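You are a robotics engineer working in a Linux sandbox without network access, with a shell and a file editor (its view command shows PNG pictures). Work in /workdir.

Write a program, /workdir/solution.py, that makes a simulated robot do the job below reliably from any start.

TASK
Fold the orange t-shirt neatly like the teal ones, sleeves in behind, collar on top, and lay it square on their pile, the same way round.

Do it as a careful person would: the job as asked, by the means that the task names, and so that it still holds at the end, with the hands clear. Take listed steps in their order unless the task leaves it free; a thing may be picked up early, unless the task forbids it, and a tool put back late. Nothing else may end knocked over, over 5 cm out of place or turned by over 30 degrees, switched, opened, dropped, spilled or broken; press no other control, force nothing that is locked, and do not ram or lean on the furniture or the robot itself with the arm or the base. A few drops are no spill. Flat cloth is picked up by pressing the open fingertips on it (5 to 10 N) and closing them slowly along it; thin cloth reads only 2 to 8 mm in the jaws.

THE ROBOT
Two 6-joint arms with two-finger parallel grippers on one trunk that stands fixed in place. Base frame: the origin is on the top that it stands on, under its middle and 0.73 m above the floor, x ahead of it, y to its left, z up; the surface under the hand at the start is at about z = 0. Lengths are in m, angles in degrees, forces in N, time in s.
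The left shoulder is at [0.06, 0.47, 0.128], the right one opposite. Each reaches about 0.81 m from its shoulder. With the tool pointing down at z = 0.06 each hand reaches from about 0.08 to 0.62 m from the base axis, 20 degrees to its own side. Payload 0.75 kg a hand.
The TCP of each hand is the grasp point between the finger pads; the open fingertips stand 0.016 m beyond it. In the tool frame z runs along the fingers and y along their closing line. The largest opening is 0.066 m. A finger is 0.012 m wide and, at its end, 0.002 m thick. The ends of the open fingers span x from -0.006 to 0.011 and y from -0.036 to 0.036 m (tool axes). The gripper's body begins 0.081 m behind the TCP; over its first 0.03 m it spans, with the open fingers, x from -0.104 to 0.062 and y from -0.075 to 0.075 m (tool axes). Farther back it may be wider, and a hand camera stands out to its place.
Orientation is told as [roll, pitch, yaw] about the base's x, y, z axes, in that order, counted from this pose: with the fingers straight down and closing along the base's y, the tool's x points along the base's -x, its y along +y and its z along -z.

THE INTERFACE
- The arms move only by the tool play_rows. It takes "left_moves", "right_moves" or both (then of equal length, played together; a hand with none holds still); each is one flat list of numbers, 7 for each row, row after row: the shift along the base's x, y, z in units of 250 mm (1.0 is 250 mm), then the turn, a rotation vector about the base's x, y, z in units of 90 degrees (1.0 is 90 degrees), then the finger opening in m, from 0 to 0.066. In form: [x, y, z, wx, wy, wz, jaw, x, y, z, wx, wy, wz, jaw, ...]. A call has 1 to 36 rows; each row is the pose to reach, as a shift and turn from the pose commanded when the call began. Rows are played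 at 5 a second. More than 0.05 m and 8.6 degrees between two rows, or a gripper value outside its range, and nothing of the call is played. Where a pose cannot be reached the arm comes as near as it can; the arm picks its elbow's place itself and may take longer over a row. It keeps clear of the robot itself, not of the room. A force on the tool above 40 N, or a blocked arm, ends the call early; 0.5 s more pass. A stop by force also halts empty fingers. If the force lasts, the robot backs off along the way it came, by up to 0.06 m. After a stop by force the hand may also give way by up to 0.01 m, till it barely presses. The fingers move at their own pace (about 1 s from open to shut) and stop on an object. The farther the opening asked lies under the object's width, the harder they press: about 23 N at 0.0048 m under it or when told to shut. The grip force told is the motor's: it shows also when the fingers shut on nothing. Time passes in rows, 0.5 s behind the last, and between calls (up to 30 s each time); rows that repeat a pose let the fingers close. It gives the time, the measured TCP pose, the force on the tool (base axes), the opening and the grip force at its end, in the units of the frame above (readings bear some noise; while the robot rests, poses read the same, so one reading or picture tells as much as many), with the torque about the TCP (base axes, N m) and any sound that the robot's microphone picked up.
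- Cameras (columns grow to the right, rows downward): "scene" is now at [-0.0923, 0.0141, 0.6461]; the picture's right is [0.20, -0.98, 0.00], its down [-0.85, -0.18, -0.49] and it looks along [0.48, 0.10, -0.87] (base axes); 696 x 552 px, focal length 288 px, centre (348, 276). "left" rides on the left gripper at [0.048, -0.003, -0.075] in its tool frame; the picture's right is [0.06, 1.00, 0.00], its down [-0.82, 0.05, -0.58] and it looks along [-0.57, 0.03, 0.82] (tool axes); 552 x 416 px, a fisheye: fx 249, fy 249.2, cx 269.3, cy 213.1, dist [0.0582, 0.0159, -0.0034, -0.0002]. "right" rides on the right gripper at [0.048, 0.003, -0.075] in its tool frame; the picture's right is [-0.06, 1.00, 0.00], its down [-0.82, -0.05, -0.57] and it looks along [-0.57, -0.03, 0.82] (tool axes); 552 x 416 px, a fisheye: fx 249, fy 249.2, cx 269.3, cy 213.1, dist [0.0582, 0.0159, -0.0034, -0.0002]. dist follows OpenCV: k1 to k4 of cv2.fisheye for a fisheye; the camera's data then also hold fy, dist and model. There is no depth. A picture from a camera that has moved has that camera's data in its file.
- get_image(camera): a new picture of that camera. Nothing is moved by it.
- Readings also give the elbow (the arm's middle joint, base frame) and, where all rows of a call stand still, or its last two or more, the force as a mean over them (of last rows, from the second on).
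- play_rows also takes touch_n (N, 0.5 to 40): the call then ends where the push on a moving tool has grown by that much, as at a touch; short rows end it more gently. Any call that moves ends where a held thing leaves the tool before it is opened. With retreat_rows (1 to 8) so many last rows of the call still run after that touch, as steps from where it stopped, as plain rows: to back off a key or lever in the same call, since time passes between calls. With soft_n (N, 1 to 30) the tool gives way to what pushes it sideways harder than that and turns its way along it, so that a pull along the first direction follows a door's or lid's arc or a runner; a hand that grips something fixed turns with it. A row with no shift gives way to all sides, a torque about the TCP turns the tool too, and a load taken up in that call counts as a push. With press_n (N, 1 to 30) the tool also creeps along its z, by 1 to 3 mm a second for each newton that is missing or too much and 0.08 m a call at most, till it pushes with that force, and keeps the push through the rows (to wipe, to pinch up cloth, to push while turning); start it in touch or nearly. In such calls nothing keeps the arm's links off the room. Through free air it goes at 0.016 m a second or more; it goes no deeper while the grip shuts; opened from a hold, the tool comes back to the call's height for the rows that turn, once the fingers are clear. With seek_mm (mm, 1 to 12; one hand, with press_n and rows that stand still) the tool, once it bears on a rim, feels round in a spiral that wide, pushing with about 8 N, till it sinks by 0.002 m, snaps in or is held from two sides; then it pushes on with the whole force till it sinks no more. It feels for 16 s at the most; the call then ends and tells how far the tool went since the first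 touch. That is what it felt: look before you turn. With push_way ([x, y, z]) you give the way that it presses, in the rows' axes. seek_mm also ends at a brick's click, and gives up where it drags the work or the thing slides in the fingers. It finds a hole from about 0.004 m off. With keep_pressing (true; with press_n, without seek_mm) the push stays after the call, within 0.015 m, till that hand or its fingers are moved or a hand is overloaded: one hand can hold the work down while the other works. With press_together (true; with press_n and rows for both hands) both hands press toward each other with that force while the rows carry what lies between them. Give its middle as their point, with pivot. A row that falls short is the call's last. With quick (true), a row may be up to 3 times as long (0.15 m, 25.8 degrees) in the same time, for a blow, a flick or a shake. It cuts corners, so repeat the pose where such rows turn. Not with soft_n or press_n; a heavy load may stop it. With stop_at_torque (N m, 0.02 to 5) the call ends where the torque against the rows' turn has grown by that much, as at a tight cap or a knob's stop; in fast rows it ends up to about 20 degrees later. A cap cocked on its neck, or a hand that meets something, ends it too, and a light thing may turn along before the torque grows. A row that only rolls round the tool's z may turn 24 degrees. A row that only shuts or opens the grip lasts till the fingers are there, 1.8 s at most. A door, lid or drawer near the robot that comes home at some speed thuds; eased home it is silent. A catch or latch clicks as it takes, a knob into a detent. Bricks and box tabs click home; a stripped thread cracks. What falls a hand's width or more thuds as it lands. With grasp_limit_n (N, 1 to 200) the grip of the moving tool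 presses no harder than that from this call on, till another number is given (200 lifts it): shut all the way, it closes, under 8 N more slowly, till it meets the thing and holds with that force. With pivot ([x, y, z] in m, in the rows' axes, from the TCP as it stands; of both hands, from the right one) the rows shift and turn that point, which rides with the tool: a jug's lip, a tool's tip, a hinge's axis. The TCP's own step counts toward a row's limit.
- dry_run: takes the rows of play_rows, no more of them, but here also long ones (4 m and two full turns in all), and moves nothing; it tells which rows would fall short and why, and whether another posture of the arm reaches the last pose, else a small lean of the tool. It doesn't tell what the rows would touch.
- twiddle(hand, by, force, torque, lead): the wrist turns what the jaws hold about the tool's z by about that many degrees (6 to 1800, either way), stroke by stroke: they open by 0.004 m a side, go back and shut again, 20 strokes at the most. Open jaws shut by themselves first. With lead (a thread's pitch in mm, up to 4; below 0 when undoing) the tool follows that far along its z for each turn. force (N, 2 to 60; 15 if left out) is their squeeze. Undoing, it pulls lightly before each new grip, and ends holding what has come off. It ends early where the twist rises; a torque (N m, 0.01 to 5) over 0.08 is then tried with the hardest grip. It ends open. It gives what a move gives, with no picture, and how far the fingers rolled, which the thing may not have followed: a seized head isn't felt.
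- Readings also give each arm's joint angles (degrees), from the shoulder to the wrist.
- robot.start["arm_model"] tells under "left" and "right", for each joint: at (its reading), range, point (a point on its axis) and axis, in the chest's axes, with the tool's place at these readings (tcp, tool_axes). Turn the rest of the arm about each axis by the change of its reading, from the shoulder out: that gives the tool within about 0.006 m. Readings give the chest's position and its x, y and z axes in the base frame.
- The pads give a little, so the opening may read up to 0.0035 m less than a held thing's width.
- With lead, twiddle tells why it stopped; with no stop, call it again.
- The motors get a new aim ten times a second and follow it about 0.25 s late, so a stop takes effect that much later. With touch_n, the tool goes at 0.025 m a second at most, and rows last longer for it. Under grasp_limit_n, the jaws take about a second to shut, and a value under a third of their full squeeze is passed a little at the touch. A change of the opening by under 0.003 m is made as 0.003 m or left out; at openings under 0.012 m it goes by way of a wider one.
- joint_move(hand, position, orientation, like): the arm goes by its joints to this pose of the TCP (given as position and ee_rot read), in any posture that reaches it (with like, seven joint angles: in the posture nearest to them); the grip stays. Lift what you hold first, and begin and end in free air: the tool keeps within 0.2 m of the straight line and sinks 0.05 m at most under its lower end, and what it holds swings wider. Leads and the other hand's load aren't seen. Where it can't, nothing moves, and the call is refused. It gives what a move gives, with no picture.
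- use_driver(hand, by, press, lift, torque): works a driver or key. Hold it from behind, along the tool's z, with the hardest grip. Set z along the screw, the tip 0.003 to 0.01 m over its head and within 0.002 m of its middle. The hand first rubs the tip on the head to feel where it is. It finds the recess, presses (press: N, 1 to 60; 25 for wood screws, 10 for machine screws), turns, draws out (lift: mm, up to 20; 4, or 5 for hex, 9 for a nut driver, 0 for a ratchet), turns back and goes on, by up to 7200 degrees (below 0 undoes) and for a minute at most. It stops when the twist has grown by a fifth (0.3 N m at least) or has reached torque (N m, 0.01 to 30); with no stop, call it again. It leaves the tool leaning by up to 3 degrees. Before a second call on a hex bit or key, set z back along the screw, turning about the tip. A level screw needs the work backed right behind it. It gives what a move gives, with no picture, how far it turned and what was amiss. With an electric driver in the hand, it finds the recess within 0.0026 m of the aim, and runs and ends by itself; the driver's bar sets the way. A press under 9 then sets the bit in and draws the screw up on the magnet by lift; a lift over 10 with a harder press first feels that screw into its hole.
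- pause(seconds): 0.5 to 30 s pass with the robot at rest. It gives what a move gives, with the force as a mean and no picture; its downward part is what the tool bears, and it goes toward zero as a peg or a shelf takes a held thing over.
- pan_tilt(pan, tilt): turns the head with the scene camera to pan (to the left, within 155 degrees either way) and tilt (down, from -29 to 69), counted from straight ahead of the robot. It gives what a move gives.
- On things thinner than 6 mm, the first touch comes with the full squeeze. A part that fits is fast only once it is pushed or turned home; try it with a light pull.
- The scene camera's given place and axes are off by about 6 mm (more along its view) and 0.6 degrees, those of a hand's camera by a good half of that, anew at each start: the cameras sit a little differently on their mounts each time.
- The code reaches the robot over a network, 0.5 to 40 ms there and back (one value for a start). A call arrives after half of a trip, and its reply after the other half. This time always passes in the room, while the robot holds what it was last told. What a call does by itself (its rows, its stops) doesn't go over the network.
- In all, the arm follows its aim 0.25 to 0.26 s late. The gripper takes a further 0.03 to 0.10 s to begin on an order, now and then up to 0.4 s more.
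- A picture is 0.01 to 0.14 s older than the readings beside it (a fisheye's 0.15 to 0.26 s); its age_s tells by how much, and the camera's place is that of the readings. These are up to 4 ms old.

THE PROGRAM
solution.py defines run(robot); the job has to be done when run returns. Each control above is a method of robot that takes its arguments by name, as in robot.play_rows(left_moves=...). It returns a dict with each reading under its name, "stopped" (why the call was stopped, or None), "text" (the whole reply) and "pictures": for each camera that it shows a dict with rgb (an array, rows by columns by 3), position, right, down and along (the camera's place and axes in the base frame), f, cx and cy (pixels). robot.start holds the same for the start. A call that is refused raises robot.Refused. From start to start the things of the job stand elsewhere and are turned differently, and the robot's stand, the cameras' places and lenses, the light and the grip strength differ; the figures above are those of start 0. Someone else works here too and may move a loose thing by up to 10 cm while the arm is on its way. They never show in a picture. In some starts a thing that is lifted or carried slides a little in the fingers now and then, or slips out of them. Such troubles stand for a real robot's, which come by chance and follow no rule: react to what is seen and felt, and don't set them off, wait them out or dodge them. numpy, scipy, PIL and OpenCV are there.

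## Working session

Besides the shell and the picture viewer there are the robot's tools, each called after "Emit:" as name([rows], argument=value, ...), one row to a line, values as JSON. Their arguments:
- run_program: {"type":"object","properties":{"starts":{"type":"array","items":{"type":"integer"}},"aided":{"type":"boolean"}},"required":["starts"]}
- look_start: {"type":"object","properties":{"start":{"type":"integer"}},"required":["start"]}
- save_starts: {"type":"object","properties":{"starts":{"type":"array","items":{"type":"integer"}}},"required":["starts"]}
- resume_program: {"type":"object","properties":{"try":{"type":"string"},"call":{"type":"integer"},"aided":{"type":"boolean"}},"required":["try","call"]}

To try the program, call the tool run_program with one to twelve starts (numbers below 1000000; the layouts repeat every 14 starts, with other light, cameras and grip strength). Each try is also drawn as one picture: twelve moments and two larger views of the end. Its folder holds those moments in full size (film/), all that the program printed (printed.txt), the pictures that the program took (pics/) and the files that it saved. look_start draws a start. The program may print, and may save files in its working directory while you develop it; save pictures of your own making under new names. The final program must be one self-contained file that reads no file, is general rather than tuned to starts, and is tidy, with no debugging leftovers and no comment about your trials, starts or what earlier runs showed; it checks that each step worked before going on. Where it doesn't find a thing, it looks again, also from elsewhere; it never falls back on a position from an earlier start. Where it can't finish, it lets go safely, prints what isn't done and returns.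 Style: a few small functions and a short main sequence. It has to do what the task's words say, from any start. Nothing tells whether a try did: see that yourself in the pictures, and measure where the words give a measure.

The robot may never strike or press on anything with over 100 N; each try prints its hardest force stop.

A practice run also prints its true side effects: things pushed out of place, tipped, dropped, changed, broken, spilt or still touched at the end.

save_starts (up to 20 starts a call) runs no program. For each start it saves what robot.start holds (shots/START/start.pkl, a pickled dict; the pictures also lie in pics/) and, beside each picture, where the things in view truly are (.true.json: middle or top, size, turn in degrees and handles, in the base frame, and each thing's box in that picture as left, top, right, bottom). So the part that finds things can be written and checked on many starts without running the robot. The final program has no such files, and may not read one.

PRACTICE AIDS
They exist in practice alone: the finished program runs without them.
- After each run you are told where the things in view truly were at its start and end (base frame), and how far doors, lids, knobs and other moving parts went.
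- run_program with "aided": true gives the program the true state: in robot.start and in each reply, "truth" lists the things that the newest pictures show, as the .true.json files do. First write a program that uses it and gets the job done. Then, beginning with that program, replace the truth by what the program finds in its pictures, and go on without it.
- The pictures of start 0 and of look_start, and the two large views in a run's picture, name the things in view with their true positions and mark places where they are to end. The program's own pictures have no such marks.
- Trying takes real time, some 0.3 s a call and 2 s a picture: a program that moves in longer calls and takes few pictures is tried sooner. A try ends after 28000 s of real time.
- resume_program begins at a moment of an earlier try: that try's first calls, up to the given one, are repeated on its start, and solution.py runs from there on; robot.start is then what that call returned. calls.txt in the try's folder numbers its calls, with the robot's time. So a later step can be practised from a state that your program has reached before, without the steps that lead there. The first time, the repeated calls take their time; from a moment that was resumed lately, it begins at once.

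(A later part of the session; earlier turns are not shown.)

View /tmp/a.png

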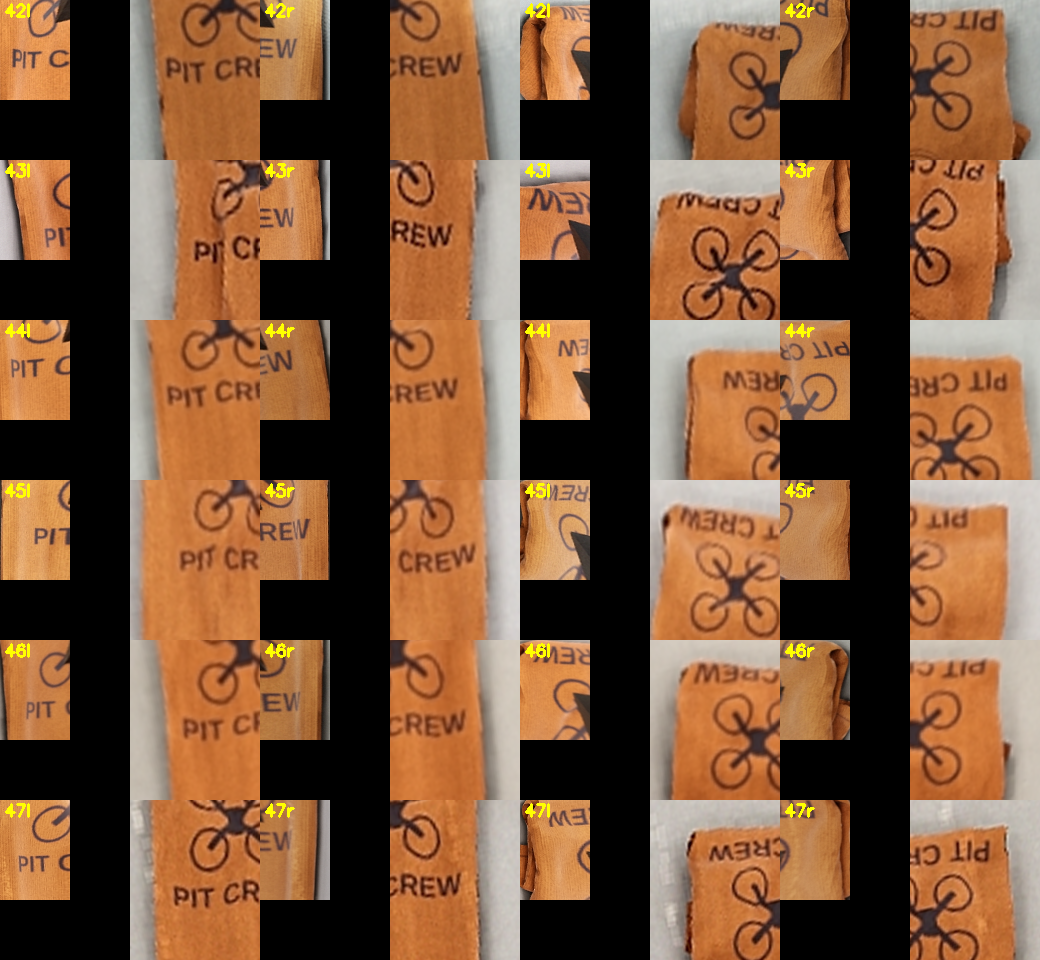

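```bash
cd /workdir && cat dev/see.py dev/arms.py
```

```text
import cv2
import numpy as np
from scipy.optimize import least_squares
from scipy.spatial import cKDTree
from scipy.spatial.transform import Rotation as Rot

CELL = 0.002
AREA = (-0.12, 0.62, -0.55, 0.72)
PILE_TOP = 0.042


class Trouble(Exception):
    """A step of the job could not be done."""


def rot(roll, pitch, yaw):
    return Rot.from_euler("xyz", [roll, pitch, yaw], degrees=True)


def wrap(angle):
    return (angle + 180) % 360 - 180


class Frame:
    """A place and a heading on the table; u runs along the heading, v to its left."""

    def __init__(self, origin, yaw):
        self.origin, self.yaw = np.array(origin, float), yaw
        self.axes = rot(0, 0, yaw).as_matrix()[:2, :2]

    def point(self, u, v, z=0.0):
        return np.r_[self.origin + self.axes @ [u, v], z]

    def local(self, points):
        return (np.asarray(points)[..., :2] - self.origin) @ self.axes

    def moved(self, u, v, turn=0.0):
        return Frame(self.point(u, v)[:2], wrap(self.yaw + turn))


def colour_mask(pic, colour):
    """Pixels that are clearly more orange, or more teal, than the grey surroundings."""
    rgb = cv2.GaussianBlur(pic["rgb"].astype("f4"), (0, 0), 0.8)
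    r, g, b = np.moveaxis(rgb, -1, 0)
    score = (r - b) / (r + 25) if colour == "orange" else (g - r) / (g + 12)
    grey = (rgb.min(-1) > 0.65 * rgb.max(-1)) & (g > 70) & (g < 240)
    cast = max(0.0, np.median(score[grey])) if grey.any() else 0.0
    mask = score > 0.17 + cast
    return mask & (r > g - 5) if colour == "orange" else mask & (b > r) & (g > 0.75 * b)


def biggest_contour(mask):
    mask = cv2.morphologyEx(mask.astype("u1"), cv2.MORPH_OPEN, np.ones((3, 3)))
    contours, _ = cv2.findContours(mask, cv2.RETR_EXTERNAL, cv2.CHAIN_APPROX_NONE)
    return max(contours, key=cv2.contourArea)[:, 0] if contours else np.zeros((0, 2), int)


def top_view(pic, image, z):
    """Resamples a scene picture onto the level plane at height z."""
    x, y = np.mgrid[AREA[0]:AREA[1]:CELL, AREA[2]:AREA[3]:CELL]
    d = np.stack([x, y, np.full_like(x, z)], -1) - pic["position"]
    depth = np.maximum(d @ pic["along"], 0.01)
    u = pic["cx"] + pic["f"] * (d @ pic["right"]) / depth
    v = pic["cy"] + pic["f"] * (d @ pic["down"]) / depth
    return cv2.remap(image.astype("f4"), u.astype("f4"), v.astype("f4"), cv2.INTER_LINEAR)


def outline(pic, colour, low, high):
    """Outline, seen from above, of the coloured thing that fills the heights low to high."""
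    mask = colour_mask(pic, colour)
    both = np.minimum(top_view(pic, mask, low), top_view(pic, mask, high)) > 0.5
    return biggest_contour(both)[:, ::-1] * CELL + [AREA[0], AREA[2]]


def area(points):
    return cv2.contourArea(points.astype("f4")) if len(points) > 2 else 0.0


def edge_heading(points, near):
    """Heading of the straight edges of an outline, the one of the four nearest to `near`."""
    d = np.roll(points, 12, 0) - np.roll(points, -12, 0)
    angle = np.degrees(np.arctan2(d[:, 1], d[:, 0]))
    best = np.degrees(np.angle(np.exp(4j * np.radians(angle)).sum())) / 4
    for width in (15, 8, 8, 5):
        off = (angle - best + 45) % 90 - 45
        best += np.average(off, weights=np.exp(-(off / width) ** 2))
    return wrap(near + (best - near + 45) % 90 - 45)


def sides(uv, u0, u1):
    """The right and the left edge of an outline between two stations along its length."""
    rows = [uv[np.abs(uv[:, 0] - u) < 2 * CELL, 1] for u in np.linspace(u0, u1, 9)]
    return np.median([(r.min(), r.max()) for r in rows if len(r)], 0)


def box(points, near):
    """Middle, heading, length and width of a roughly rectangular outline."""
    frame = Frame(points.mean(0), edge_heading(points, near))
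    uv = frame.local(points)
    u0, u1 = np.percentile(uv[:, 0], [1, 99])
    v0, v1 = sides(uv, 0.8 * u0 + 0.2 * u1, 0.2 * u0 + 0.8 * u1)
    return frame.moved((u0 + u1) / 2, (v0 + v1) / 2), u1 - u0, v1 - v0


def notch(points, frame):
    """Depth of the neck's hollow in the middle of the outline's front end."""
    uv = frame.local(points)
    middle = uv[np.abs(uv[:, 1]) < 0.015, 0]
    tips = [uv[np.abs(uv[:, 1] - v) < 0.02, 0] for v in (-0.055, 0.055)]
    if not all(map(len, (middle, *tips))):
        return 0.0
    return (tips[0].max() + tips[1].max()) / 2 - middle.max()


def folded(points):
    """Like box, heading to the collar end."""
    frame, length, width = box(points, 0)
    turns = (0, 180) if length > width else (90, 270)
    return max((box(points, frame.yaw + t) for t in turns), key=lambda b: notch(points, b[0]))


def edge_rays(pic, colour):
    """Sight lines of a hand camera to the thing's edge, where no finger hides it."""
    mask = colour_mask(pic, colour)
    light = cv2.GaussianBlur(pic["rgb"].max(-1), (0, 0), 1)
    dark = np.pad((light < 0.45 * np.percentile(light[mask], 70))[2:-2, 2:-2], 2, constant_values=True)
    solid = cv2.morphologyEx((mask & ~dark).astype("u1"), cv2.MORPH_OPEN, np.ones((5, 5)))
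    contours, _ = cv2.findContours(solid, cv2.RETR_EXTERNAL, cv2.CHAIN_APPROX_NONE)
    parts = [c[::3, 0] for c in contours if cv2.contourArea(c) > 1500]
    if not parts:
        return np.zeros((0, 3))
    col, row = np.vstack(parts).T
    free = cv2.dilate(dark.astype("u1"), np.ones((13, 13)))[row, col] == 0
    x, y = (col[free] - pic["cx"]) / pic["f"], (row[free] - pic["cy"]) / pic["fy"]
    radius = angle = np.hypot(x, y) + 1e-9
    for _ in range(8):
        angle = radius / np.polyval([*pic["dist"][::-1], 1], angle ** 2)
    local = np.c_[x / radius * np.sin(angle), y / radius * np.sin(angle), np.cos(angle)]
    rays = local @ np.array([pic["right"], pic["down"], pic["along"]])
    return rays[rays[:, 2] < -0.25]


def hand_error(pic, tip, colour, points, z):
    """How far the fingertips lie from their reading, found by matching the hand's view to an outline."""
    rays, tree = edge_rays(pic, colour), cKDTree(points)
    if len(rays) < 30:
        return None

    def misses(q):
        turn = Rot.from_rotvec(q[3:])
        eye, d = tip + q[:3] + turn.apply(pic["position"] - tip), turn.apply(rays)
        ground = eye + d * ((z - eye[2]) / np.minimum(d[:, 2:], -0.01))
        return tree.query(ground[:, :2])[0] * -rays[:, 2]

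    def cost(q, scale):
        fit = np.sqrt(np.log1p((misses(q) / scale) ** 2) * 40 / len(rays))
        return np.r_[fit, q[:2] / 0.012, q[2] / 0.005, q[3:] / 0.05]

    q = np.zeros(6)
    for scale in (0.02, 0.006, 0.002):
        q = least_squares(cost, q, x_scale=[0.01] * 3 + [0.05] * 3, args=(scale,), max_nfev=25).x
    return q, np.percentile(misses(q), [50, 75]), len(rays)


HANDS = ("left", "right")
SIDE = {"left": 1, "right": -1}
TIP = np.array([0, 0, -0.016])
LOG = open('log.txt', 'w')
def log(*a): print(*a, file=LOG, flush=True)
def mm(x): return np.round(np.array(x) * 1e3).astype(int).tolist()


class Slip(Trouble):
    """The cloth left a hand."""


def reachable(hand, tip, turn):
    """The given turn of the hand, leaned outward as little as the arm's length needs."""
    shoulder = np.array([0.06, 0.47 * SIDE[hand], 0.128])
    axis = np.cross([0, 0, -1.0], tip - shoulder)
    for lean in np.radians(np.arange(0, 70, 0.5)):
        leaned = Rot.from_rotvec(axis / np.linalg.norm(axis) * lean) * turn
        d = tip + leaned.apply([0, 0, 0.216]) - shoulder
        span = np.linalg.norm(d)
        rise = np.arcsin(d[2] / span) - np.arccos(min(span / 0.606, 1))
        forearm = np.r_[d[:2] / np.hypot(*d[:2]) * np.cos(rise), np.sin(rise)]
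        if span < 0.594 and forearm @ leaned.apply([0, 0, -1]) > np.cos(np.radians(120)):
            return leaned
    raise Trouble(f"the {hand} hand cannot reach {np.round(tip, 2)}")


class Arms:
    """Moves the hands through poses (fingertip place, turn, opening) given in the scene camera's map."""

    def __init__(self, robot):
        self.robot, self.state = robot, robot.start
        self.error = {h: np.zeros(3) for h in HANDS}
        self.aim = {h: self.read(h) for h in HANDS}

    def read(self, hand):
        turn = rot(*self.state[hand + "_ee_rot"])
        return self.state[hand + "_position"] + turn.apply(TIP), turn, self.gap(hand)

    def gap(self, hand):
        return self.state[hand + "_finger_gap"]

    def picture(self, camera):
        self.seen = self.robot.get_image(camera=camera)
        return self.seen["pictures"][camera]

    def show(s, tag, hs=HANDS):
        r = s.state
        for h in hs:
            log(f"{tag} t={r['t']} {h[0]} tip={mm(s.read(h)[0])} aim={mm(s.aim[h][0])} rot={r[h+'_ee_rot']} F={r[h+'_ft_force']} gap={r[h+'_finger_gap']} gf={r[h+'_grasp_force']}")

    def rows(self, hand, path):
        tip, turn, _ = self.aim[hand]
        tcp = tip - turn.apply(TIP)
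        return [float(x) for p, r, jaw in path for x in
                (*(p - r.apply(TIP) - tcp) / 0.25, *(r * turn.inv()).as_rotvec() / (np.pi / 2), min(jaw, 0.066))]

    def play(self, paths):
        """Plays the paths row by row; returns why they were cut short, or None."""
        for i in range(0, len(next(iter(paths.values()))), 36):
            part = {h: path[i:i + 36] for h, path in paths.items()}
            self.state = self.robot.play_rows(**{h + "_moves": self.rows(h, p) for h, p in part.items()})
            text = self.state["text"]
            cut = self.state["stopped"] or ("out of reach" if "out of reach" in text else None)
            ex = [l for l in text.split('\n') if not l.startswith(('left_','right_','chest','head','t:')) and 'joints allow' not in l]
            if ex or cut: log('   !!', self.state['t'], cut, ex)
            for h, p in part.items():
                self.aim[h] = (*self.read(h)[:2], p[-1][2]) if cut else p[-1]
            if cut:
                return cut
        return None

    def paths(self, poses, step, spin):
        paths, last = {h: [] for h in poses[0]}, {h: self.aim[h] for h in poses[0]}
        for pose in poses:
            goal = {h: (p - self.error[h], reachable(h, p - self.error[h], r), jaw) for h, (p, r, jaw) in pose.items()}
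            turns = {h: (goal[h][1] * last[h][1].inv()).as_rotvec() for h in goal}
            count = max(max(np.linalg.norm(goal[h][0] - last[h][0]) / step,
                            np.degrees(np.linalg.norm(turns[h])) / spin) for h in goal)
            for t in np.linspace(0, 1, int(count) + 2)[1:]:
                for h in goal:
                    (p0, r0, j0), (p1, _, j1) = last[h], goal[h]
                    paths[h].append((p0 + t * (p1 - p0), Rot.from_rotvec(t * turns[h]) * r0, j0 + t * (j1 - j0)))
            last = goal
        return paths

    def go(self, *poses, step=0.047, spin=8.3):
        """Moves through the poses, each a dict by hand."""
        cut = self.play(self.paths(poses, step, spin))
        if cut:
            raise Trouble(cut)

    def align(self, hand, colour, points, z):
        """Measures with the hand's camera how far the hand is from where the readings place it."""
        pic = self.picture(hand)
        found = hand_error(pic, self.read(hand)[0], colour, points, z)
        if found: log('  align', hand, np.round(found[0][:3]*1e3,1), np.round(np.degrees(found[0][3:]),1), np.round(found[1]*1e3,1), found[2])
        good = found is not None and found[1][0] < 0.003 and np.hypot(*found[0][:2]) < 0.04
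        if good:
            self.error[hand][:2] = found[0][:2]
        else: log('  ALIGN FAILED')
        return good

    def press(self, pose, force):
        """Sets the open fingertips down and corrects the depth till they bear with about that force."""
        self.go(lifted(pose, 0.022), pose, step=0.016)
        for _ in range(2):
            self.show('press', pose)
            excess = {h: self.state[h + "_ft_force"][2] - force for h in pose}
            if all(-3.5 < e < 7 for e in excess.values()):
                break
            pose = {h: (p + [0, 0, np.clip(excess[h] / 900, -0.007, 0.005)], r, j) for h, (p, r, j) in pose.items()}
            self.go(pose)
        return pose

    def shut(self, hands):
        """Closes the fingers slowly along the cloth and eases the pressure as they meet."""
        openings = np.arange(self.aim[hands[0]][2] - 0.007, 0.0135, -0.007)
        plan = [(-0.0012 * (1 - i % 2), jaw) for i, jaw in enumerate(openings)] + [(0.0015 * i, 0) for i in range(1, 6)]
        return self.play({h: [(self.aim[h][0] + [0, 0, dz], self.aim[h][1], jaw) for dz, jaw in plan] for h in hands})

    def pinch(self, pose, thickness):
        """Pinches the cloth with each hand, again where the jaws hold less than that thickness."""
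        for _ in range(3):
            pose = self.press(pose, 12)
            cut = self.shut(list(pose))
            self.show('shut', pose)
            pose = {h: (p - [0, 0, 0.002], r, j) for h, (p, r, j) in pose.items() if cut or self.gap(h) < thickness}
            if not pose:
                return
        if cut or min(map(self.gap, pose)) < 0.0015:
            raise Trouble("the fingers did not get hold of the cloth")

    def park(self, *via):
        self.go(*via, {h: (np.array([0.38, 0.25 * SIDE[h], 0.21]), rot(0, 0, 0), 0.05) for h in (via[0] if via else HANDS)})


def lifted(pose, dz, jaw=None):
    return {h: (p + [0, 0, dz], r, j if jaw is None else jaw) for h, (p, r, j) in pose.items()}
```

```bash
cd /workdir && cat dev/steps.py
```

```text
FLAT, STRIP, PACKET = ("orange", 0.002, 0.005), ("orange", 0.002, 0.01), ("orange", 0.004, 0.025)
PILE, LAID = ("teal", 0.02, 0.036), ("orange", 0.046, 0.066)


def tlog(arms):
    for t in arms.seen.get('truth', []):
        if 'orange' in t['name']: log('   truth orange', mm(t['centre']), 'corners', mm(t['corners']), 'own', mm(t['own_corners']), 'neck', mm(t['neck']), 'top', t['top_z'])
        elif 'teal' in t['name']: log('   truth teal', mm(t['centre']), t['yaw'])


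def see(arms, thing, tag=''):
    points = outline(arms.picture("scene"), *thing)
    b = box(points, 0)
    log('see', tag, thing[0], arms.state['t'], mm(b[0].origin), round(b[0].yaw, 1), mm(b[1:]), 'fill', round(area(points) / b[1] / b[2], 3), 'notch', mm(notch(points, b[0])), mm(notch(points, b[0].moved(0, 0, 180))))
    tlog(arms)
    return (points, *b)


def fold_side(arms, side, width, first, taper):
    points, frame, length, _ = see(arms, FLAT, 'side')
    right, left = sides(frame.local(points), 0.03 - length / 2, 0.2 - length / 2 if first else length / 2 - 0.08)
    v = (left + right) / 2 + side * (width / 2 + 0.002) if first else (left if side < 0 else right) + side * width
    line = frame.moved(-length / 2, v - side * taper, side * np.degrees(taper / (length - 0.065)))
    far, near = HANDS[::side]
    drag = max(0.005, 0.105 - side * line.point(length / 2, 0)[1]) if first else 0.005

    def pose(out, z, jaw=0, roll=0, taut=0.004):
        return {far: (line.point(length - 0.065 + taut, side * out, z), rot(0, 0, line.yaw) * rot(-side * roll, 0, 0) * rot(0, -35, 0), jaw),
                near: (line.point(0.05 - taut, side * out, z), rot(0, 0, line.yaw) * rot(0, 15, 0), jaw)}

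    hover = pose(0, 0.05, 0.048, taut=0)
    aside = {far: lifted(hover, 0.06)[far], near: (line.point(0.07, -side * 0.21, 0.11), *hover[near][1:])}
    arms.go(aside, hover)
    for hand in HANDS:
        arms.align(hand, "orange", points, 0.003 if first else 0.005)
    arms.pinch(pose(0, -0.009, 0.048, taut=0), 0.0028)
    arms.go(pose(-0.02, 0.035), pose(-0.085, 0.135, roll=7), pose(-0.135, 0.178, roll=10),
            pose(-0.09, 0.125, roll=10), pose(-0.045, 0.06, roll=7), pose(-0.005, 0.025), pose(drag, 0.015), step=0.028)
    arms.show('down')
    arms.go(pose(drag, 0.015, 0.03))
    up = pose(drag - 0.015, 0.08, 0.03)
    arms.park(up, lifted(aside, 0.03))


def abreast(frame, u, z, jaw=0, pitch=0, half=0.064, lean=27):
    """Both hands side by side across the frame, closing along its length."""
    return {h: (frame.point(u, s * half, z), rot(0, 0, frame.yaw) * rot(0, pitch, 0) * rot(-s * lean, 0, 0) * rot(0, 0, -s * 90), jaw)
            for h, s in SIDE.items()}


def fold_half(arms, R, H, D):
    points, frame, length, _ = see(arms, STRIP, 'strip')
    ridge = frame.moved(length / 2 - R, 0)
    arms.go(abreast(ridge, 0, 0.13, 0.05, half=0.11), abreast(ridge, 0, 0.055, 0.05))
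    for hand in HANDS:
        arms.align(hand, "orange", points, 0.007)
    arms.pinch(abreast(ridge, 0, -0.007, 0.05), 0.005)
    k = dict(half=0.065)
    end = 0.14 - ridge.origin[0]
    arms.go(abreast(ridge, 0.03, 0.06, **k), abreast(ridge, D - 0.04, H - 0.02, pitch=-5, **k), abreast(ridge, D, H, pitch=-10, **k),
            abreast(ridge, end + 0.13, H, pitch=-10, **k), abreast(ridge, end + 0.06, 0.085, pitch=-5, **k), abreast(ridge, end + 0.015, 0.04, **k), abreast(ridge, end, 0.022, **k), step=0.03)
    arms.show('down')
    arms.go(abreast(ridge, end, 0.022, 0.03, **k))
    arms.park(abreast(ridge, end + 0.02, 0.1, 0.03), abreast(ridge, end + 0.13, 0.17, 0.04, half=0.12))


def turn_packet(arms, goal):
    points, frame, _, _ = see(arms, PACKET, 'packet')
    turn = (goal.yaw - frame.yaw) % 360 + 6

    def pose(t, z):
        shift = np.clip(1.6 * t - 0.1, 0, 1)
        return {"right": (np.r_[frame.origin + shift * (goal.origin - frame.origin), z], rot(0, 0, t * turn - 45), 0.066)}

    arms.go(pose(0, 0.13), pose(0, 0.07))
    arms.align("right", "orange", points, 0.012)
    z = arms.press(pose(0, 0.002), 8)["right"][0][2]
    arms.go(*[pose(t, z) for t in np.linspace(0.125, 1, 8)], step=0.03, spin=7.6)
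    arms.show('turned', ["right"])
    arms.park(pose(1, 0.08), pose(0.8, 0.15))


def push_pile(arms, thing, goal):
    points, frame, _, _ = see(arms, thing, 'push')
    shift, turn = goal.origin - frame.origin, wrap(goal.yaw - frame.yaw)
    du, dv = frame.moved(0, 0, turn / 2).local(goal.origin)
    way = np.sign(dv)
    u = np.clip((way * 0.006 * np.radians(turn) - 0.094 * du) / abs(dv), -0.04, 0.04)
    u = max(u, 0.255 - frame.point(0, -way * 0.125)[0])
    lean = 8 if thing is PILE else 18
    log('  push u', mm(u), 'du dv', mm([du, dv]), 'turn', turn, 'goal', mm(goal.origin), goal.yaw)

    def pose(t, back, z):
        f = Frame(frame.origin + t * shift, frame.yaw + t * turn)
        return {"left": (f.point(u, -way * (0.098 + back), z), rot(0, 0, f.yaw) * rot(way * lean, 0, 0) * rot(0, 0, way * 90), 0.066)}

    arms.go(pose(0, 0.03, 0.16), pose(0, 0.03, 0.09))
    arms.align("left", thing[0], points, thing[2] - 0.008)
    arms.press(pose(0, 0.03, -0.005), 7)
    z = arms.read("left")[0][2] + (0.005 if way < 0 else 0.011)
    arms.go(pose(0, 0.03, z + 0.004), pose(0, 0.01, z), pose(0.25, 0, z), step=0.024)
    arms.show('pushing', ['left'])
    arms.go(pose(0.6, 0, z), step=0.024)
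    arms.show('pushing', ['left'])
    arms.go(pose(1, 0, z), step=0.024)
    arms.show('pushed', ['left'])
    arms.park(pose(1, 0.025, z + 0.015), pose(1, 0.03, 0.14))


def work_place(pile):
    straight = pile.origin[0] + (pile.origin[1] - 0.12) * np.tan(np.radians(pile.yaw / 2))
    spare = 0.15 * (pile.origin[1] - 0.12) - 0.01
    return Frame([np.clip(0.34, straight - spare, straight + spare), 0.12], 0)


def transfer(arms, H):
    _, pile, pl, pw = see(arms, PILE, 'work')
    points, K, L, W = see(arms, PACKET, 'staged')
    uv = K.local(points)
    edges = [uv[np.abs(uv[:, 1] - v) < 0.008, 0].max() for v in (0.064, -0.064)]
    e = min(edges) - 0.014
    log('  edges', mm(edges))
    T = PILE_TOP
    arms.go(abreast(K, e, 0.15, 0.052, half=0.11), abreast(K, e, 0.065, 0.052))
    for hand in HANDS: arms.align(hand, "orange", points, 0.014)
    arms.pinch(abreast(K, e, -0.007, 0.052), 0.0045)
    def P(f, u, z, jaw=0, p=0): return abreast(f, u, z, jaw, p, half=0.065)
    back = 0.075 + (H - 0.12) * 1.2
    arms.go(P(K, e - 0.015, 0.055), P(K, e - back, H), step=0.03)
    arms.go(P(pile, 0.01 - back, H), step=0.028); arms.picture('scene'); tlog(arms)
    arms.go(P(pile, 0.0, H + 0.01, p=15), P(pile, 0.05, T + 0.05, p=15), P(pile, e - 0.015, T + 0.025, p=15), step=0.025)
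    arms.show('laid')
    _, F, l, w = see(arms, LAID, 'held')
    du, dv = pile.local(F.origin)
    log('  offset', mm([du, dv]), round(F.yaw - pile.yaw, 1))
    u = e - 0.015 + np.clip(-du, 0, 0.04)
    arms.go(P(pile, u, T + 0.02, p=15), P(pile, u, T + 0.02, 0.035, 15), step=0.02)
    arms.park(P(pile, u + 0.015, T + 0.08, 0.035, 15), abreast(pile, 0.06, 0.19, 0.04, half=0.12))


def layout(robot):
    c = [t for t in robot.start['truth'] if 'teal' in t['name']][0]['centre']
    T = [(311,426),(305,400),(283,381),(388,432),(268,300),(330,392),(298,426),(286,418),(354,435),(312,388),(342,417),(365,432),(311,400),(356,444)]
    return int(np.argmin([np.hypot(a - c[0] * 1e3, b - c[1] * 1e3) for a, b in T]))


def run(robot):
    arms = Arms(robot); k = layout(robot)
    R, H, D = [(0.212, 0.135, 0.2), (0.212, 0.12, 0.2), (0.22, 0.145, 0.21)][k % 3]
    HT = (0.12, 0.15)[k % 2]
    W, taper = [(0.17, 0.009), (0.165, 0.006)][k // 2 % 2]
    log(k, R, H, D, HT, W, taper)
    try:
        robot.pan_tilt(pan=14, tilt=60)
        arms.park()
        _, home, _, width = see(arms, PILE, 'home')
        fold_side(arms, 1, W, True, taper)
        fold_side(arms, -1, W, False, taper * 1.3)
        fold_half(arms, R, H, D)
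        work = work_place(home)
        stage = work.moved(-0.09, -0.27, 180)
        log('work', mm(work.origin), work.yaw, 'stage', mm(stage.origin))
        turn_packet(arms, stage)
        push_pile(arms, PILE, work)
        transfer(arms, HT)
        push_pile(arms, LAID, home)
        see(arms, LAID, 'end')
    except (Trouble, robot.Refused) as e:
        log('TROUBLE', e); print('TROUBLE', e)
```

```bash
cd /workdir && cat dev/fake.py dev/view.py dev/stages.py dev/t3.py; sed -n '/^def arc/,/^def run/p' dev/steps_012.py; ls
```

```text
import pickle,json,sys,os,numpy as np,cv2
sys.path.insert(0,'/workdir/dev')
from ik import ik,rot,Rot
src=open('/workdir/solution.py').read()
os.chdir('/tmp')
class Fake:
    class Refused(Exception): pass
    def __init__(s,k):
        s.start=pickle.load(open(f'/workdir/shots/{k}/start.pkl','rb')); s.start['truth']=json.load(open(f'/workdir/shots/{k}/pics/000_scene.true.json'))['things']; s.t=0
        s.st=dict(s.start); s.P={h:(np.array(s.start[h+'_position']),rot(*s.start[h+'_ee_rot'])) for h in ('left','right')}; s.st['truth']=[]
    def pts(s,h,p,R):
        B=np.array([[x,y,z] for x in np.linspace(-0.104,0.075,6) for y in np.linspace(-0.075,0.075,5) for z in (-0.081,-0.111)]+[[0,0,-0.15],[0,0,-0.2]])
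        return p+R.apply(B*[-1,1,-1])
    def play_rows(s,**k):
        hs=[h for h in ('left','right') if h+'_moves' in k]; M={h:np.array(k[h+'_moves']).reshape(-1,7) for h in hs}; n=len(M[hs[0]]); P0=dict(s.P); bad={}
        assert n<=36
        for i in range(n):
            for h in hs:
                m=M[h][i]; p=P0[h][0]+m[:3]*.25; R=Rot.from_rotvec(m[3:6]*np.pi/2)*P0[h][1]
                a=np.degrees((R*s.P[h][1].inv()).magnitude()); b=np.linalg.norm(p-s.P[h][0]); s.P[h]=(p,R)
                if a>8.6 or b>0.05: bad['long'+h]=(i,round(a,1),round(b,4))
                q=ik(h,p,R)
                if q['L']>0.598 or abs(q['q7'])>168 or q['q6']>123 or q['q6']<12 or abs(q['q5'])>100 or q['q4']>150: bad['ik'+h]=(i,p.round(2).tolist(),{a:round(float(b),2) for a,b in q.items()})
                if np.hypot(p[0]-0.06,abs(p[1])-0.47)<0.185: bad['base'+h]=(i,p.round(3).tolist())
                B=s.pts(h,p,R); dm=np.hypot(B[:,0],B[:,1]).min()
                if dm<0.04: bad['mast'+h]=(i,round(dm,3))
                s.st[h+'_position']=p.tolist(); s.st[h+'_ee_rot']=R.as_euler('xyz',degrees=True).tolist(); s.st[h+'_finger_gap']=max(m[6],0.007); s.st[h+'_ft_force']=[0,0,10]
            a,b=[s.pts(h,*s.P[h]) for h in ('left','right')]; d=np.linalg.norm(a[:,None]-b[None],axis=-1).min()
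            if d<0.028 and d<bad.get('hands',(0,1))[1]: bad['hands']=(i,round(d,3))
        if bad: print('  t',round(s.t,1),[f.name for f in __import__('traceback').extract_stack()[2:-3]],bad)
        s.t+=n*.2+.5; s.st['t']=round(s.t,1)
        return s.st
    def get_image(s,camera): return dict(pictures=s.start['pictures'])
    def pan_tilt(s,**k): return s.st
def poly(F,P):
    P=np.array([F.point(u,v)[:2] for u,v in P]); Q=np.roll(P,-1,0)
    return np.vstack([np.linspace(a,b,int(np.linalg.norm(a-b)/0.002),endpoint=False) for a,b in zip(P,Q)])
def shape(L,vl,vr):
    def half(v): return [(-L/2,v),(L/2-0.025,v),(L/2,0.055)] if v<0.12 else [(-L/2,v),(0.05,v),(0.03,0.21),(0.12,0.25),(L/2-0.025,0.093),(L/2,0.055)]
    return half(vl)+[(L/2-0.018,0)]+[(u,-v) for u,v in half(vr)[::-1]]
if __name__=='__main__':
  for k in map(int,sys.argv[1:]):
    G={};exec(src,G);f=Fake(k);Fr=G['Frame']; T=f.start['truth']; t=max(T[1:3],key=lambda t:t['centre'][2])
    W=dict(teal=poly(Fr(t['centre'][:2],t['yaw']+90),shape(.215,.092,.092)),orange=poly(Fr([0.285,T[0]['centre'][1]],1.9),shape(.45,.166,.166)))
    G['outline']=lambda pic,c,lo,hi:W[c]
    G['hand_error']=lambda *a:(np.zeros(6),np.zeros(2),100)
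    def hook(name,after):
        g=G[name]
        def w(*a,**kw):
            r=g(*a,**kw); after(*a,**kw); return r
        G[name]=w
    hook('fold_side',lambda a,s,w,first,*_:W.update(orange=poly(Fr([0.285,0.02],1.9),shape(.45,.092,.166 if first else .092))))
    hook('fold_half',lambda *a:W.update(orange=poly(Fr([0.25,0.02],1.9),shape(.23,.097,.097))))
    hook('turn_packet',lambda a,g:W.update(orange=poly(g,shape(.23,.097,.097))))
    hook('push_pile',lambda a,c,e:W.update({c[0]:poly(e.moved(0,0,180),shape(.215,.092,.092))}))
    hook('transfer',lambda *a:W.update(orange=W['teal']))
    G['run'](f);print(k,f.t); os.system('grep -E "^work|TROUBLE|push u" log.txt; head -1 log.txt')
import cv2,numpy as np,json,glob,sys,os
def load(path):
    p={k:(np.array(v) if isinstance(v,list) else v) for k,v in json.load(open(path[:-4]+'.json')).items()}
    p['rgb']=cv2.imread(path)[:,:,::-1].copy(); return p
def project(p,P):
    d=P-p['position']
    x,y,z=d@p['right'],d@p['down'],d@p['along']
    if p.get('model')=='fisheye':
        r=np.hypot(x,y)+1e-9;th=np.arctan2(r,z);k=p['dist']
        td=th*(1+k[0]*th**2+k[1]*th**4+k[2]*th**6+k[3]*th**8)
        return p['cx']+p['f']*td*x/r,p['cy']+p['fy']*td*y/r
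    return p['cx']+p['f']*x/z,p['cy']+p['f']*y/z
def top(p,x0,x1,y0,y1,z,res=0.001):
    xs=x1-res*np.arange(round((x1-x0)/res));ys=y1-res*np.arange(round((y1-y0)/res))
    X,Y=np.meshgrid(xs,ys,indexing='ij')
    u,v=project(p,np.stack([X,Y,np.full_like(X,z)],-1))
    return cv2.remap(p['rgb'],u.astype('f4'),v.astype('f4'),cv2.INTER_CUBIC)
def sheet(ims,n,out='/tmp/a.png',labels=None):
    h=max(i.shape[0] for i in ims);w=max(i.shape[1] for i in ims)
    S=np.zeros((h*((len(ims)+n-1)//n),w*n,3),'u1')
    for k,i in enumerate(ims):
        S[k//n*h:k//n*h+i.shape[0],k%n*w:k%n*w+i.shape[1]]=i
        if labels: cv2.putText(S,str(labels[k]),(k%n*w+4,k//n*h+16),0,0.55,(255,255,0),2)
    cv2.imwrite(out,S[:,:,::-1])
def pics(run,cam): return sorted(glob.glob(f'{run}/pics/*_{cam}.png'))
def runs(n): return sorted(glob.glob(f'/workdir/runs/{n:03d}_*'),key=lambda s:int(s.split('start')[-1].split('_')[0]))
def small(i,f): return cv2.resize(i,None,fx=f,fy=f,interpolation=cv2.INTER_AREA)
import sys; sys.path.insert(0,'/workdir/dev')
from view import *
import re
def stage_pics(r):
    """scene pictures with the tags of the log's see lines"""
    return pics(r,'scene')
def crop(path,c,z,half=0.17,res=0.0015): return top(load(path),c[0]-half,c[0]+half,c[1]-half,c[1]+half,z,res)
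if __name__=='__main__':
    n=int(sys.argv[1]); a,b=int(sys.argv[2]),int(sys.argv[3]); ims=[];lab=[]
    for r in runs(n)[a:b]:
        P=pics(r,'scene'); k=r.split('start')[1]; L=open(r+'/log.txt').read()
        def c(tag,i=0):
            m=re.findall(r'see '+tag+r' \w+ [\d.]+ \[(-?\d+), (-?\d+)\]',L); return np.array(m[i],float)/1e3
        for i,cc,z,h,res in ((4,c('strip'),0.008,0.25,0.0022),(5,c('packet'),0.015,0.17,0.0015),(8,c('staged'),0.015,0.17,0.0015),(9,c('work')-[0.1,0],0.05,0.25,0.0022),(10,c('work'),0.055,0.17,0.0015),(11,c('work'),0.055,0.17,0.0015)):
            ims.append(crop(P[i],cc,z,h,res)); lab.append(k+':'+os.path.basename(P[i])[:3])
    sheet(ims,6,labels=lab,out=sys.argv[4] if len(sys.argv)>4 else '/tmp/a.png')
import sys; sys.path.insert(0,'/workdir/dev')
from view import *
from see import *
import re
def ink(rgb):
    r=cv2.GaussianBlur(rgb[...,0].astype('f4'),(0,0),1.2)
    base=cv2.morphologyEx(r,cv2.MORPH_CLOSE,np.ones((15,15)))
    return 1-r/(base+1), base
def tip_of(p,hand):
    s=1 if hand=='left' else -1
    A=np.array([[0.06*s,1,0],[-0.82,0.05*s,-0.575],[-0.57,0.03*s,0.82]]); u,_,vt=np.linalg.svd(A); A=u@vt
    R=np.array([p['right'],p['down'],p['along']]).T@A
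    return p['position']-R@np.array([0.048,-0.003*s,-0.075-0.016])
ims=[];lab=[]
for r in runs(14):
    Lg=open(r+'/log.txt').read()
    al=[np.array(m.split(),float)/1e3 for m in re.findall(r'align \w+ \[(.*?)\]',Lg)]
    out=r[-2:]
    for stage,si,ci,ai,z in (('half',4,(3,3),(4,5),0.01),('xfer',8,(5,5),(8,9),0.024)):
      S=load(pics(r,'scene')[si]); res=[]
      for hand,c,a in zip(('left','right'),ci,ai):
        p=load(pics(r,hand)[c]); t=tip_of(p,hand); s=1 if hand=='left' else -1
        cx,cy=t[0]+(0.02 if stage=='half' else -0.04),t[1]-s*0.015
        Hh=top(p,cx-0.05,cx+0.05,cy-0.035,cy+0.035,z); Ss=top(S,cx-0.08,cx+0.08,cy-0.065,cy+0.065,z)
        hi,hb=ink(Hh); si_,_=ink(Ss)
        m=cv2.erode((hb>0.6*np.percentile(hb,80)).astype('u1'),np.ones((5,5)))
        cc=cv2.matchTemplate(si_,hi,cv2.TM_CCOEFF_NORMED,mask=m); cc[~np.isfinite(cc)]=0
        i,j=np.unravel_index(cc.argmax(),cc.shape); e=np.array([30-i,30-j])
        res.append(e-al[a][:2]*1e3); out+=f" | {hand[0]} edge {np.round(al[a][:2]*1e3).astype(int)} print {e} c={cc.max():.2f}"
        if len(ims)<48: ims+= [Hh,Ss]; lab+=[r[-2:]+hand[0],'']
      out+=f" ddx={res[0][0]-res[1][0]:.0f}"
    print(out)
sheet(ims,8,labels=lab)
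def arc(start, end, t):
    """The pose at the share t of the circular arc that takes a frame sideways to the place end."""
    chord = end - start.origin
    u, v = start.local(end)
    half = -np.arctan(u / v) + 1e-9
    shift = rot(0, 0, np.degrees(half * (t - 1))).apply(np.r_[chord, 0])[:2] * np.sin(half * t) / np.sin(half)
    return Frame(start.origin + shift, start.yaw + np.degrees(2 * half * t))


def push_pile(arms, end, colour="teal"):
    points, frame, _, width = see(arms, colour, *((0.02, 0.036) if colour == "teal" else (0.044, 0.058)), 0)
    way = np.sign(frame.local(end)[1])

    def pose(t, back, z):
        f = arc(frame, end, t)
        return {"left": (f.point(0, -way * (0.094 + back), z), rot(0, 0, f.yaw) * rot(way * 20, 0, 0) * rot(0, 0, way * 90), 0.066)}

    arms.go(pose(0, 0.035, 0.16), pose(0, 0.035, 0.09))
    arms.align("left", colour, points, 0.034 if colour == "teal" else 0.052)
    arms.go(pose(0, 0.035, 0.04), pose(0, 0.025, 0.008), *[pose(t, 0, 0.01) for t in np.linspace(0, 1, 5)], step=0.024)
    arms.show('pushed', ['left'])
    arms.park(pose(1, 0.025, 0.025), pose(1, 0.03, 0.14))


def work_place(pile, x, y, most=8):
    chord = np.degrees(np.arctan2(x - pile.origin[0], pile.origin[1] - y))
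    yaw = np.clip(2 * chord - pile.yaw, -most, most)
    chord = np.radians((yaw + pile.yaw) / 2)
    return Frame([pile.origin[0] + (pile.origin[1] - y) * np.tan(chord), y], yaw)


def transfer(arms, mode, H):
    _, pile, pl, pw = see(arms, "teal", 0.02, 0.036, 0)
    points, K, L, W = see(arms, "orange", 0.004, 0.018, 0)
    T = PILE_TOP
    if mode in ('A', 'A2', 'D'):
        e = L / 2 - 0.012
        arms.go(abreast(K, e, 0.15, 0.052, half=0.11), abreast(K, e, 0.065, 0.052))
        for hand in HANDS: arms.align(hand, "orange", points, 0.012)
        arms.pinch(abreast(K, e, -0.007, 0.052), 0.006)
        def P(f, u, z, jaw=0, p=0): return abreast(f, u, z, jaw, p, half=0.066)
        if mode == 'A':
            arms.go(P(K, e - 0.005, 0.05), P(pile, -0.14, H, p=10), P(pile, -0.03, H, p=15), step=0.025); arms.picture('scene')
            arms.go(P(pile, 0.03, H, p=15), P(pile, 0.075, (H + T) / 2, p=15), P(pile, e - 0.005, T + 0.022, p=15), step=0.025)
        elif mode == 'A2':
            arms.go(P(K, e - 0.02, 0.06), P(K, -0.01, H), step=0.03)
            arms.go(P(pile, -0.14, H), step=0.025); arms.picture('scene')
            arms.go(P(pile, 0.0, H + 0.01, p=15), P(pile, 0.07, (H + T) / 2, p=15), P(pile, e - 0.005, T + 0.022, p=15), step=0.025)
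        else:
            arms.go(P(K, e - 0.02, 0.06), P(K, 0, 0.17), P(K, -0.07, H), P(pile, -0.11, H), step=0.03); arms.picture('scene')
            arms.go(P(pile, -0.06, T + 0.19, p=10), P(pile, 0.01, T + 0.13, p=15), P(pile, 0.07, T + 0.06, p=15), P(pile, e - 0.005, T + 0.022, p=15), step=0.025)
        arms.show('laid'); arms.picture('scene'); arms.picture('left'); arms.picture('right')
        arms.go(P(pile, e - 0.005, T + 0.022, 0.035, 15))
        arms.park(P(pile, e + 0.015, T + 0.08, 0.035, 15), abreast(pile, 0.06, 0.19, 0.04, half=0.12))
    elif mode == 'B':
        e = W / 2 - 0.012
        def P(f, v, z, jaw=0, roll=0, taut=0.002):
            return {'left': (f.point(0.078 + taut, v, z), rot(0, 0, f.yaw) * rot(-roll, 0, 0), jaw), 'right': (f.point(-0.064 - taut, v, z), rot(0, 0, f.yaw) * rot(0, -34, 0), jaw)}
        arms.go({'left': P(K, e + 0.06, 0.14, 0.052)['left'], 'right': P(K, e - 0.1, 0.12, 0.052, taut=0.02)['right']}, P(K, e, 0.065, 0.052))
        for hand in HANDS: arms.align(hand, "orange", points, 0.012)
        arms.pinch(P(K, e, -0.007, 0.052, taut=0), 0.006)
        arms.go(P(K, e - 0.005, 0.05), P(pile, -0.12, H, roll=15), P(pile, -0.04, H, roll=20), step=0.025); arms.picture('scene')
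        arms.go(P(pile, 0.03, H, roll=20), P(pile, e - 0.005, T + 0.022, roll=20), step=0.025)
        arms.show('laid'); arms.picture('scene'); arms.picture('left'); arms.picture('right')
        arms.go(P(pile, e - 0.005, T + 0.022, 0.035, 20))
        w = P(pile, e + 0.01, T + 0.09, 0.035, 20)
        arms.park(w, {'left': lifted(w, 0.06)['left'], 'right': (pile.point(-0.06, -0.12, 0.18), *w['right'][1:])})
    elif mode == 'C':
        e = W / 2 - 0.012; u0 = -L / 2 + 0.055
        def P(f, u, z, jaw=0, p=0, taut=0.002, lean=4):
            return {h: (f.point(u, s * (e + taut), z), rot(0, 0, f.yaw) * rot(0, p, 0) * rot(-s * lean, 0, 0), jaw) for h, s in SIDE.items()}
        arms.go(P(K, u0, 0.14, 0.052), P(K, u0, 0.065, 0.052))
        for hand in HANDS: arms.align(hand, "orange", points, 0.012)
        arms.pinch(P(K, u0, -0.007, 0.052, taut=0), 0.006)
        arms.go(P(K, u0 + 0.02, 0.06, p=-10), P(K, 0.03, 0.15, p=-30), P(K, 0.08, H, p=-40), P(pile, 0.11, H, p=-40), step=0.03); arms.picture('scene')
        arms.go(P(pile, 0.06, T + 0.14, p=-35), P(pile, 0, T + 0.075, p=-25), P(pile, u0, T + 0.022, p=-5), step=0.025)
        arms.show('laid'); arms.picture('scene'); arms.picture('left'); arms.picture('right')
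        arms.go(P(pile, u0, T + 0.022, 0.035, -5))
        arms.park(P(pile, u0, T + 0.09, 0.035, taut=0.02))


def layout(robot):
    c = [t for t in robot.start['truth'] if 'teal' in t['name']][0]['centre']
    T = [(311,426),(305,400),(283,381),(388,432),(268,300),(330,392),(298,426),(286,418),(354,435),(312,388),(342,417),(365,432),(311,400),(356,444)]
    return int(np.argmin([np.hypot(a - c[0] * 1e3, b - c[1] * 1e3) for a, b in T]))


def run(robot):
dev
pics
runs
shots
solution.py
start0
```

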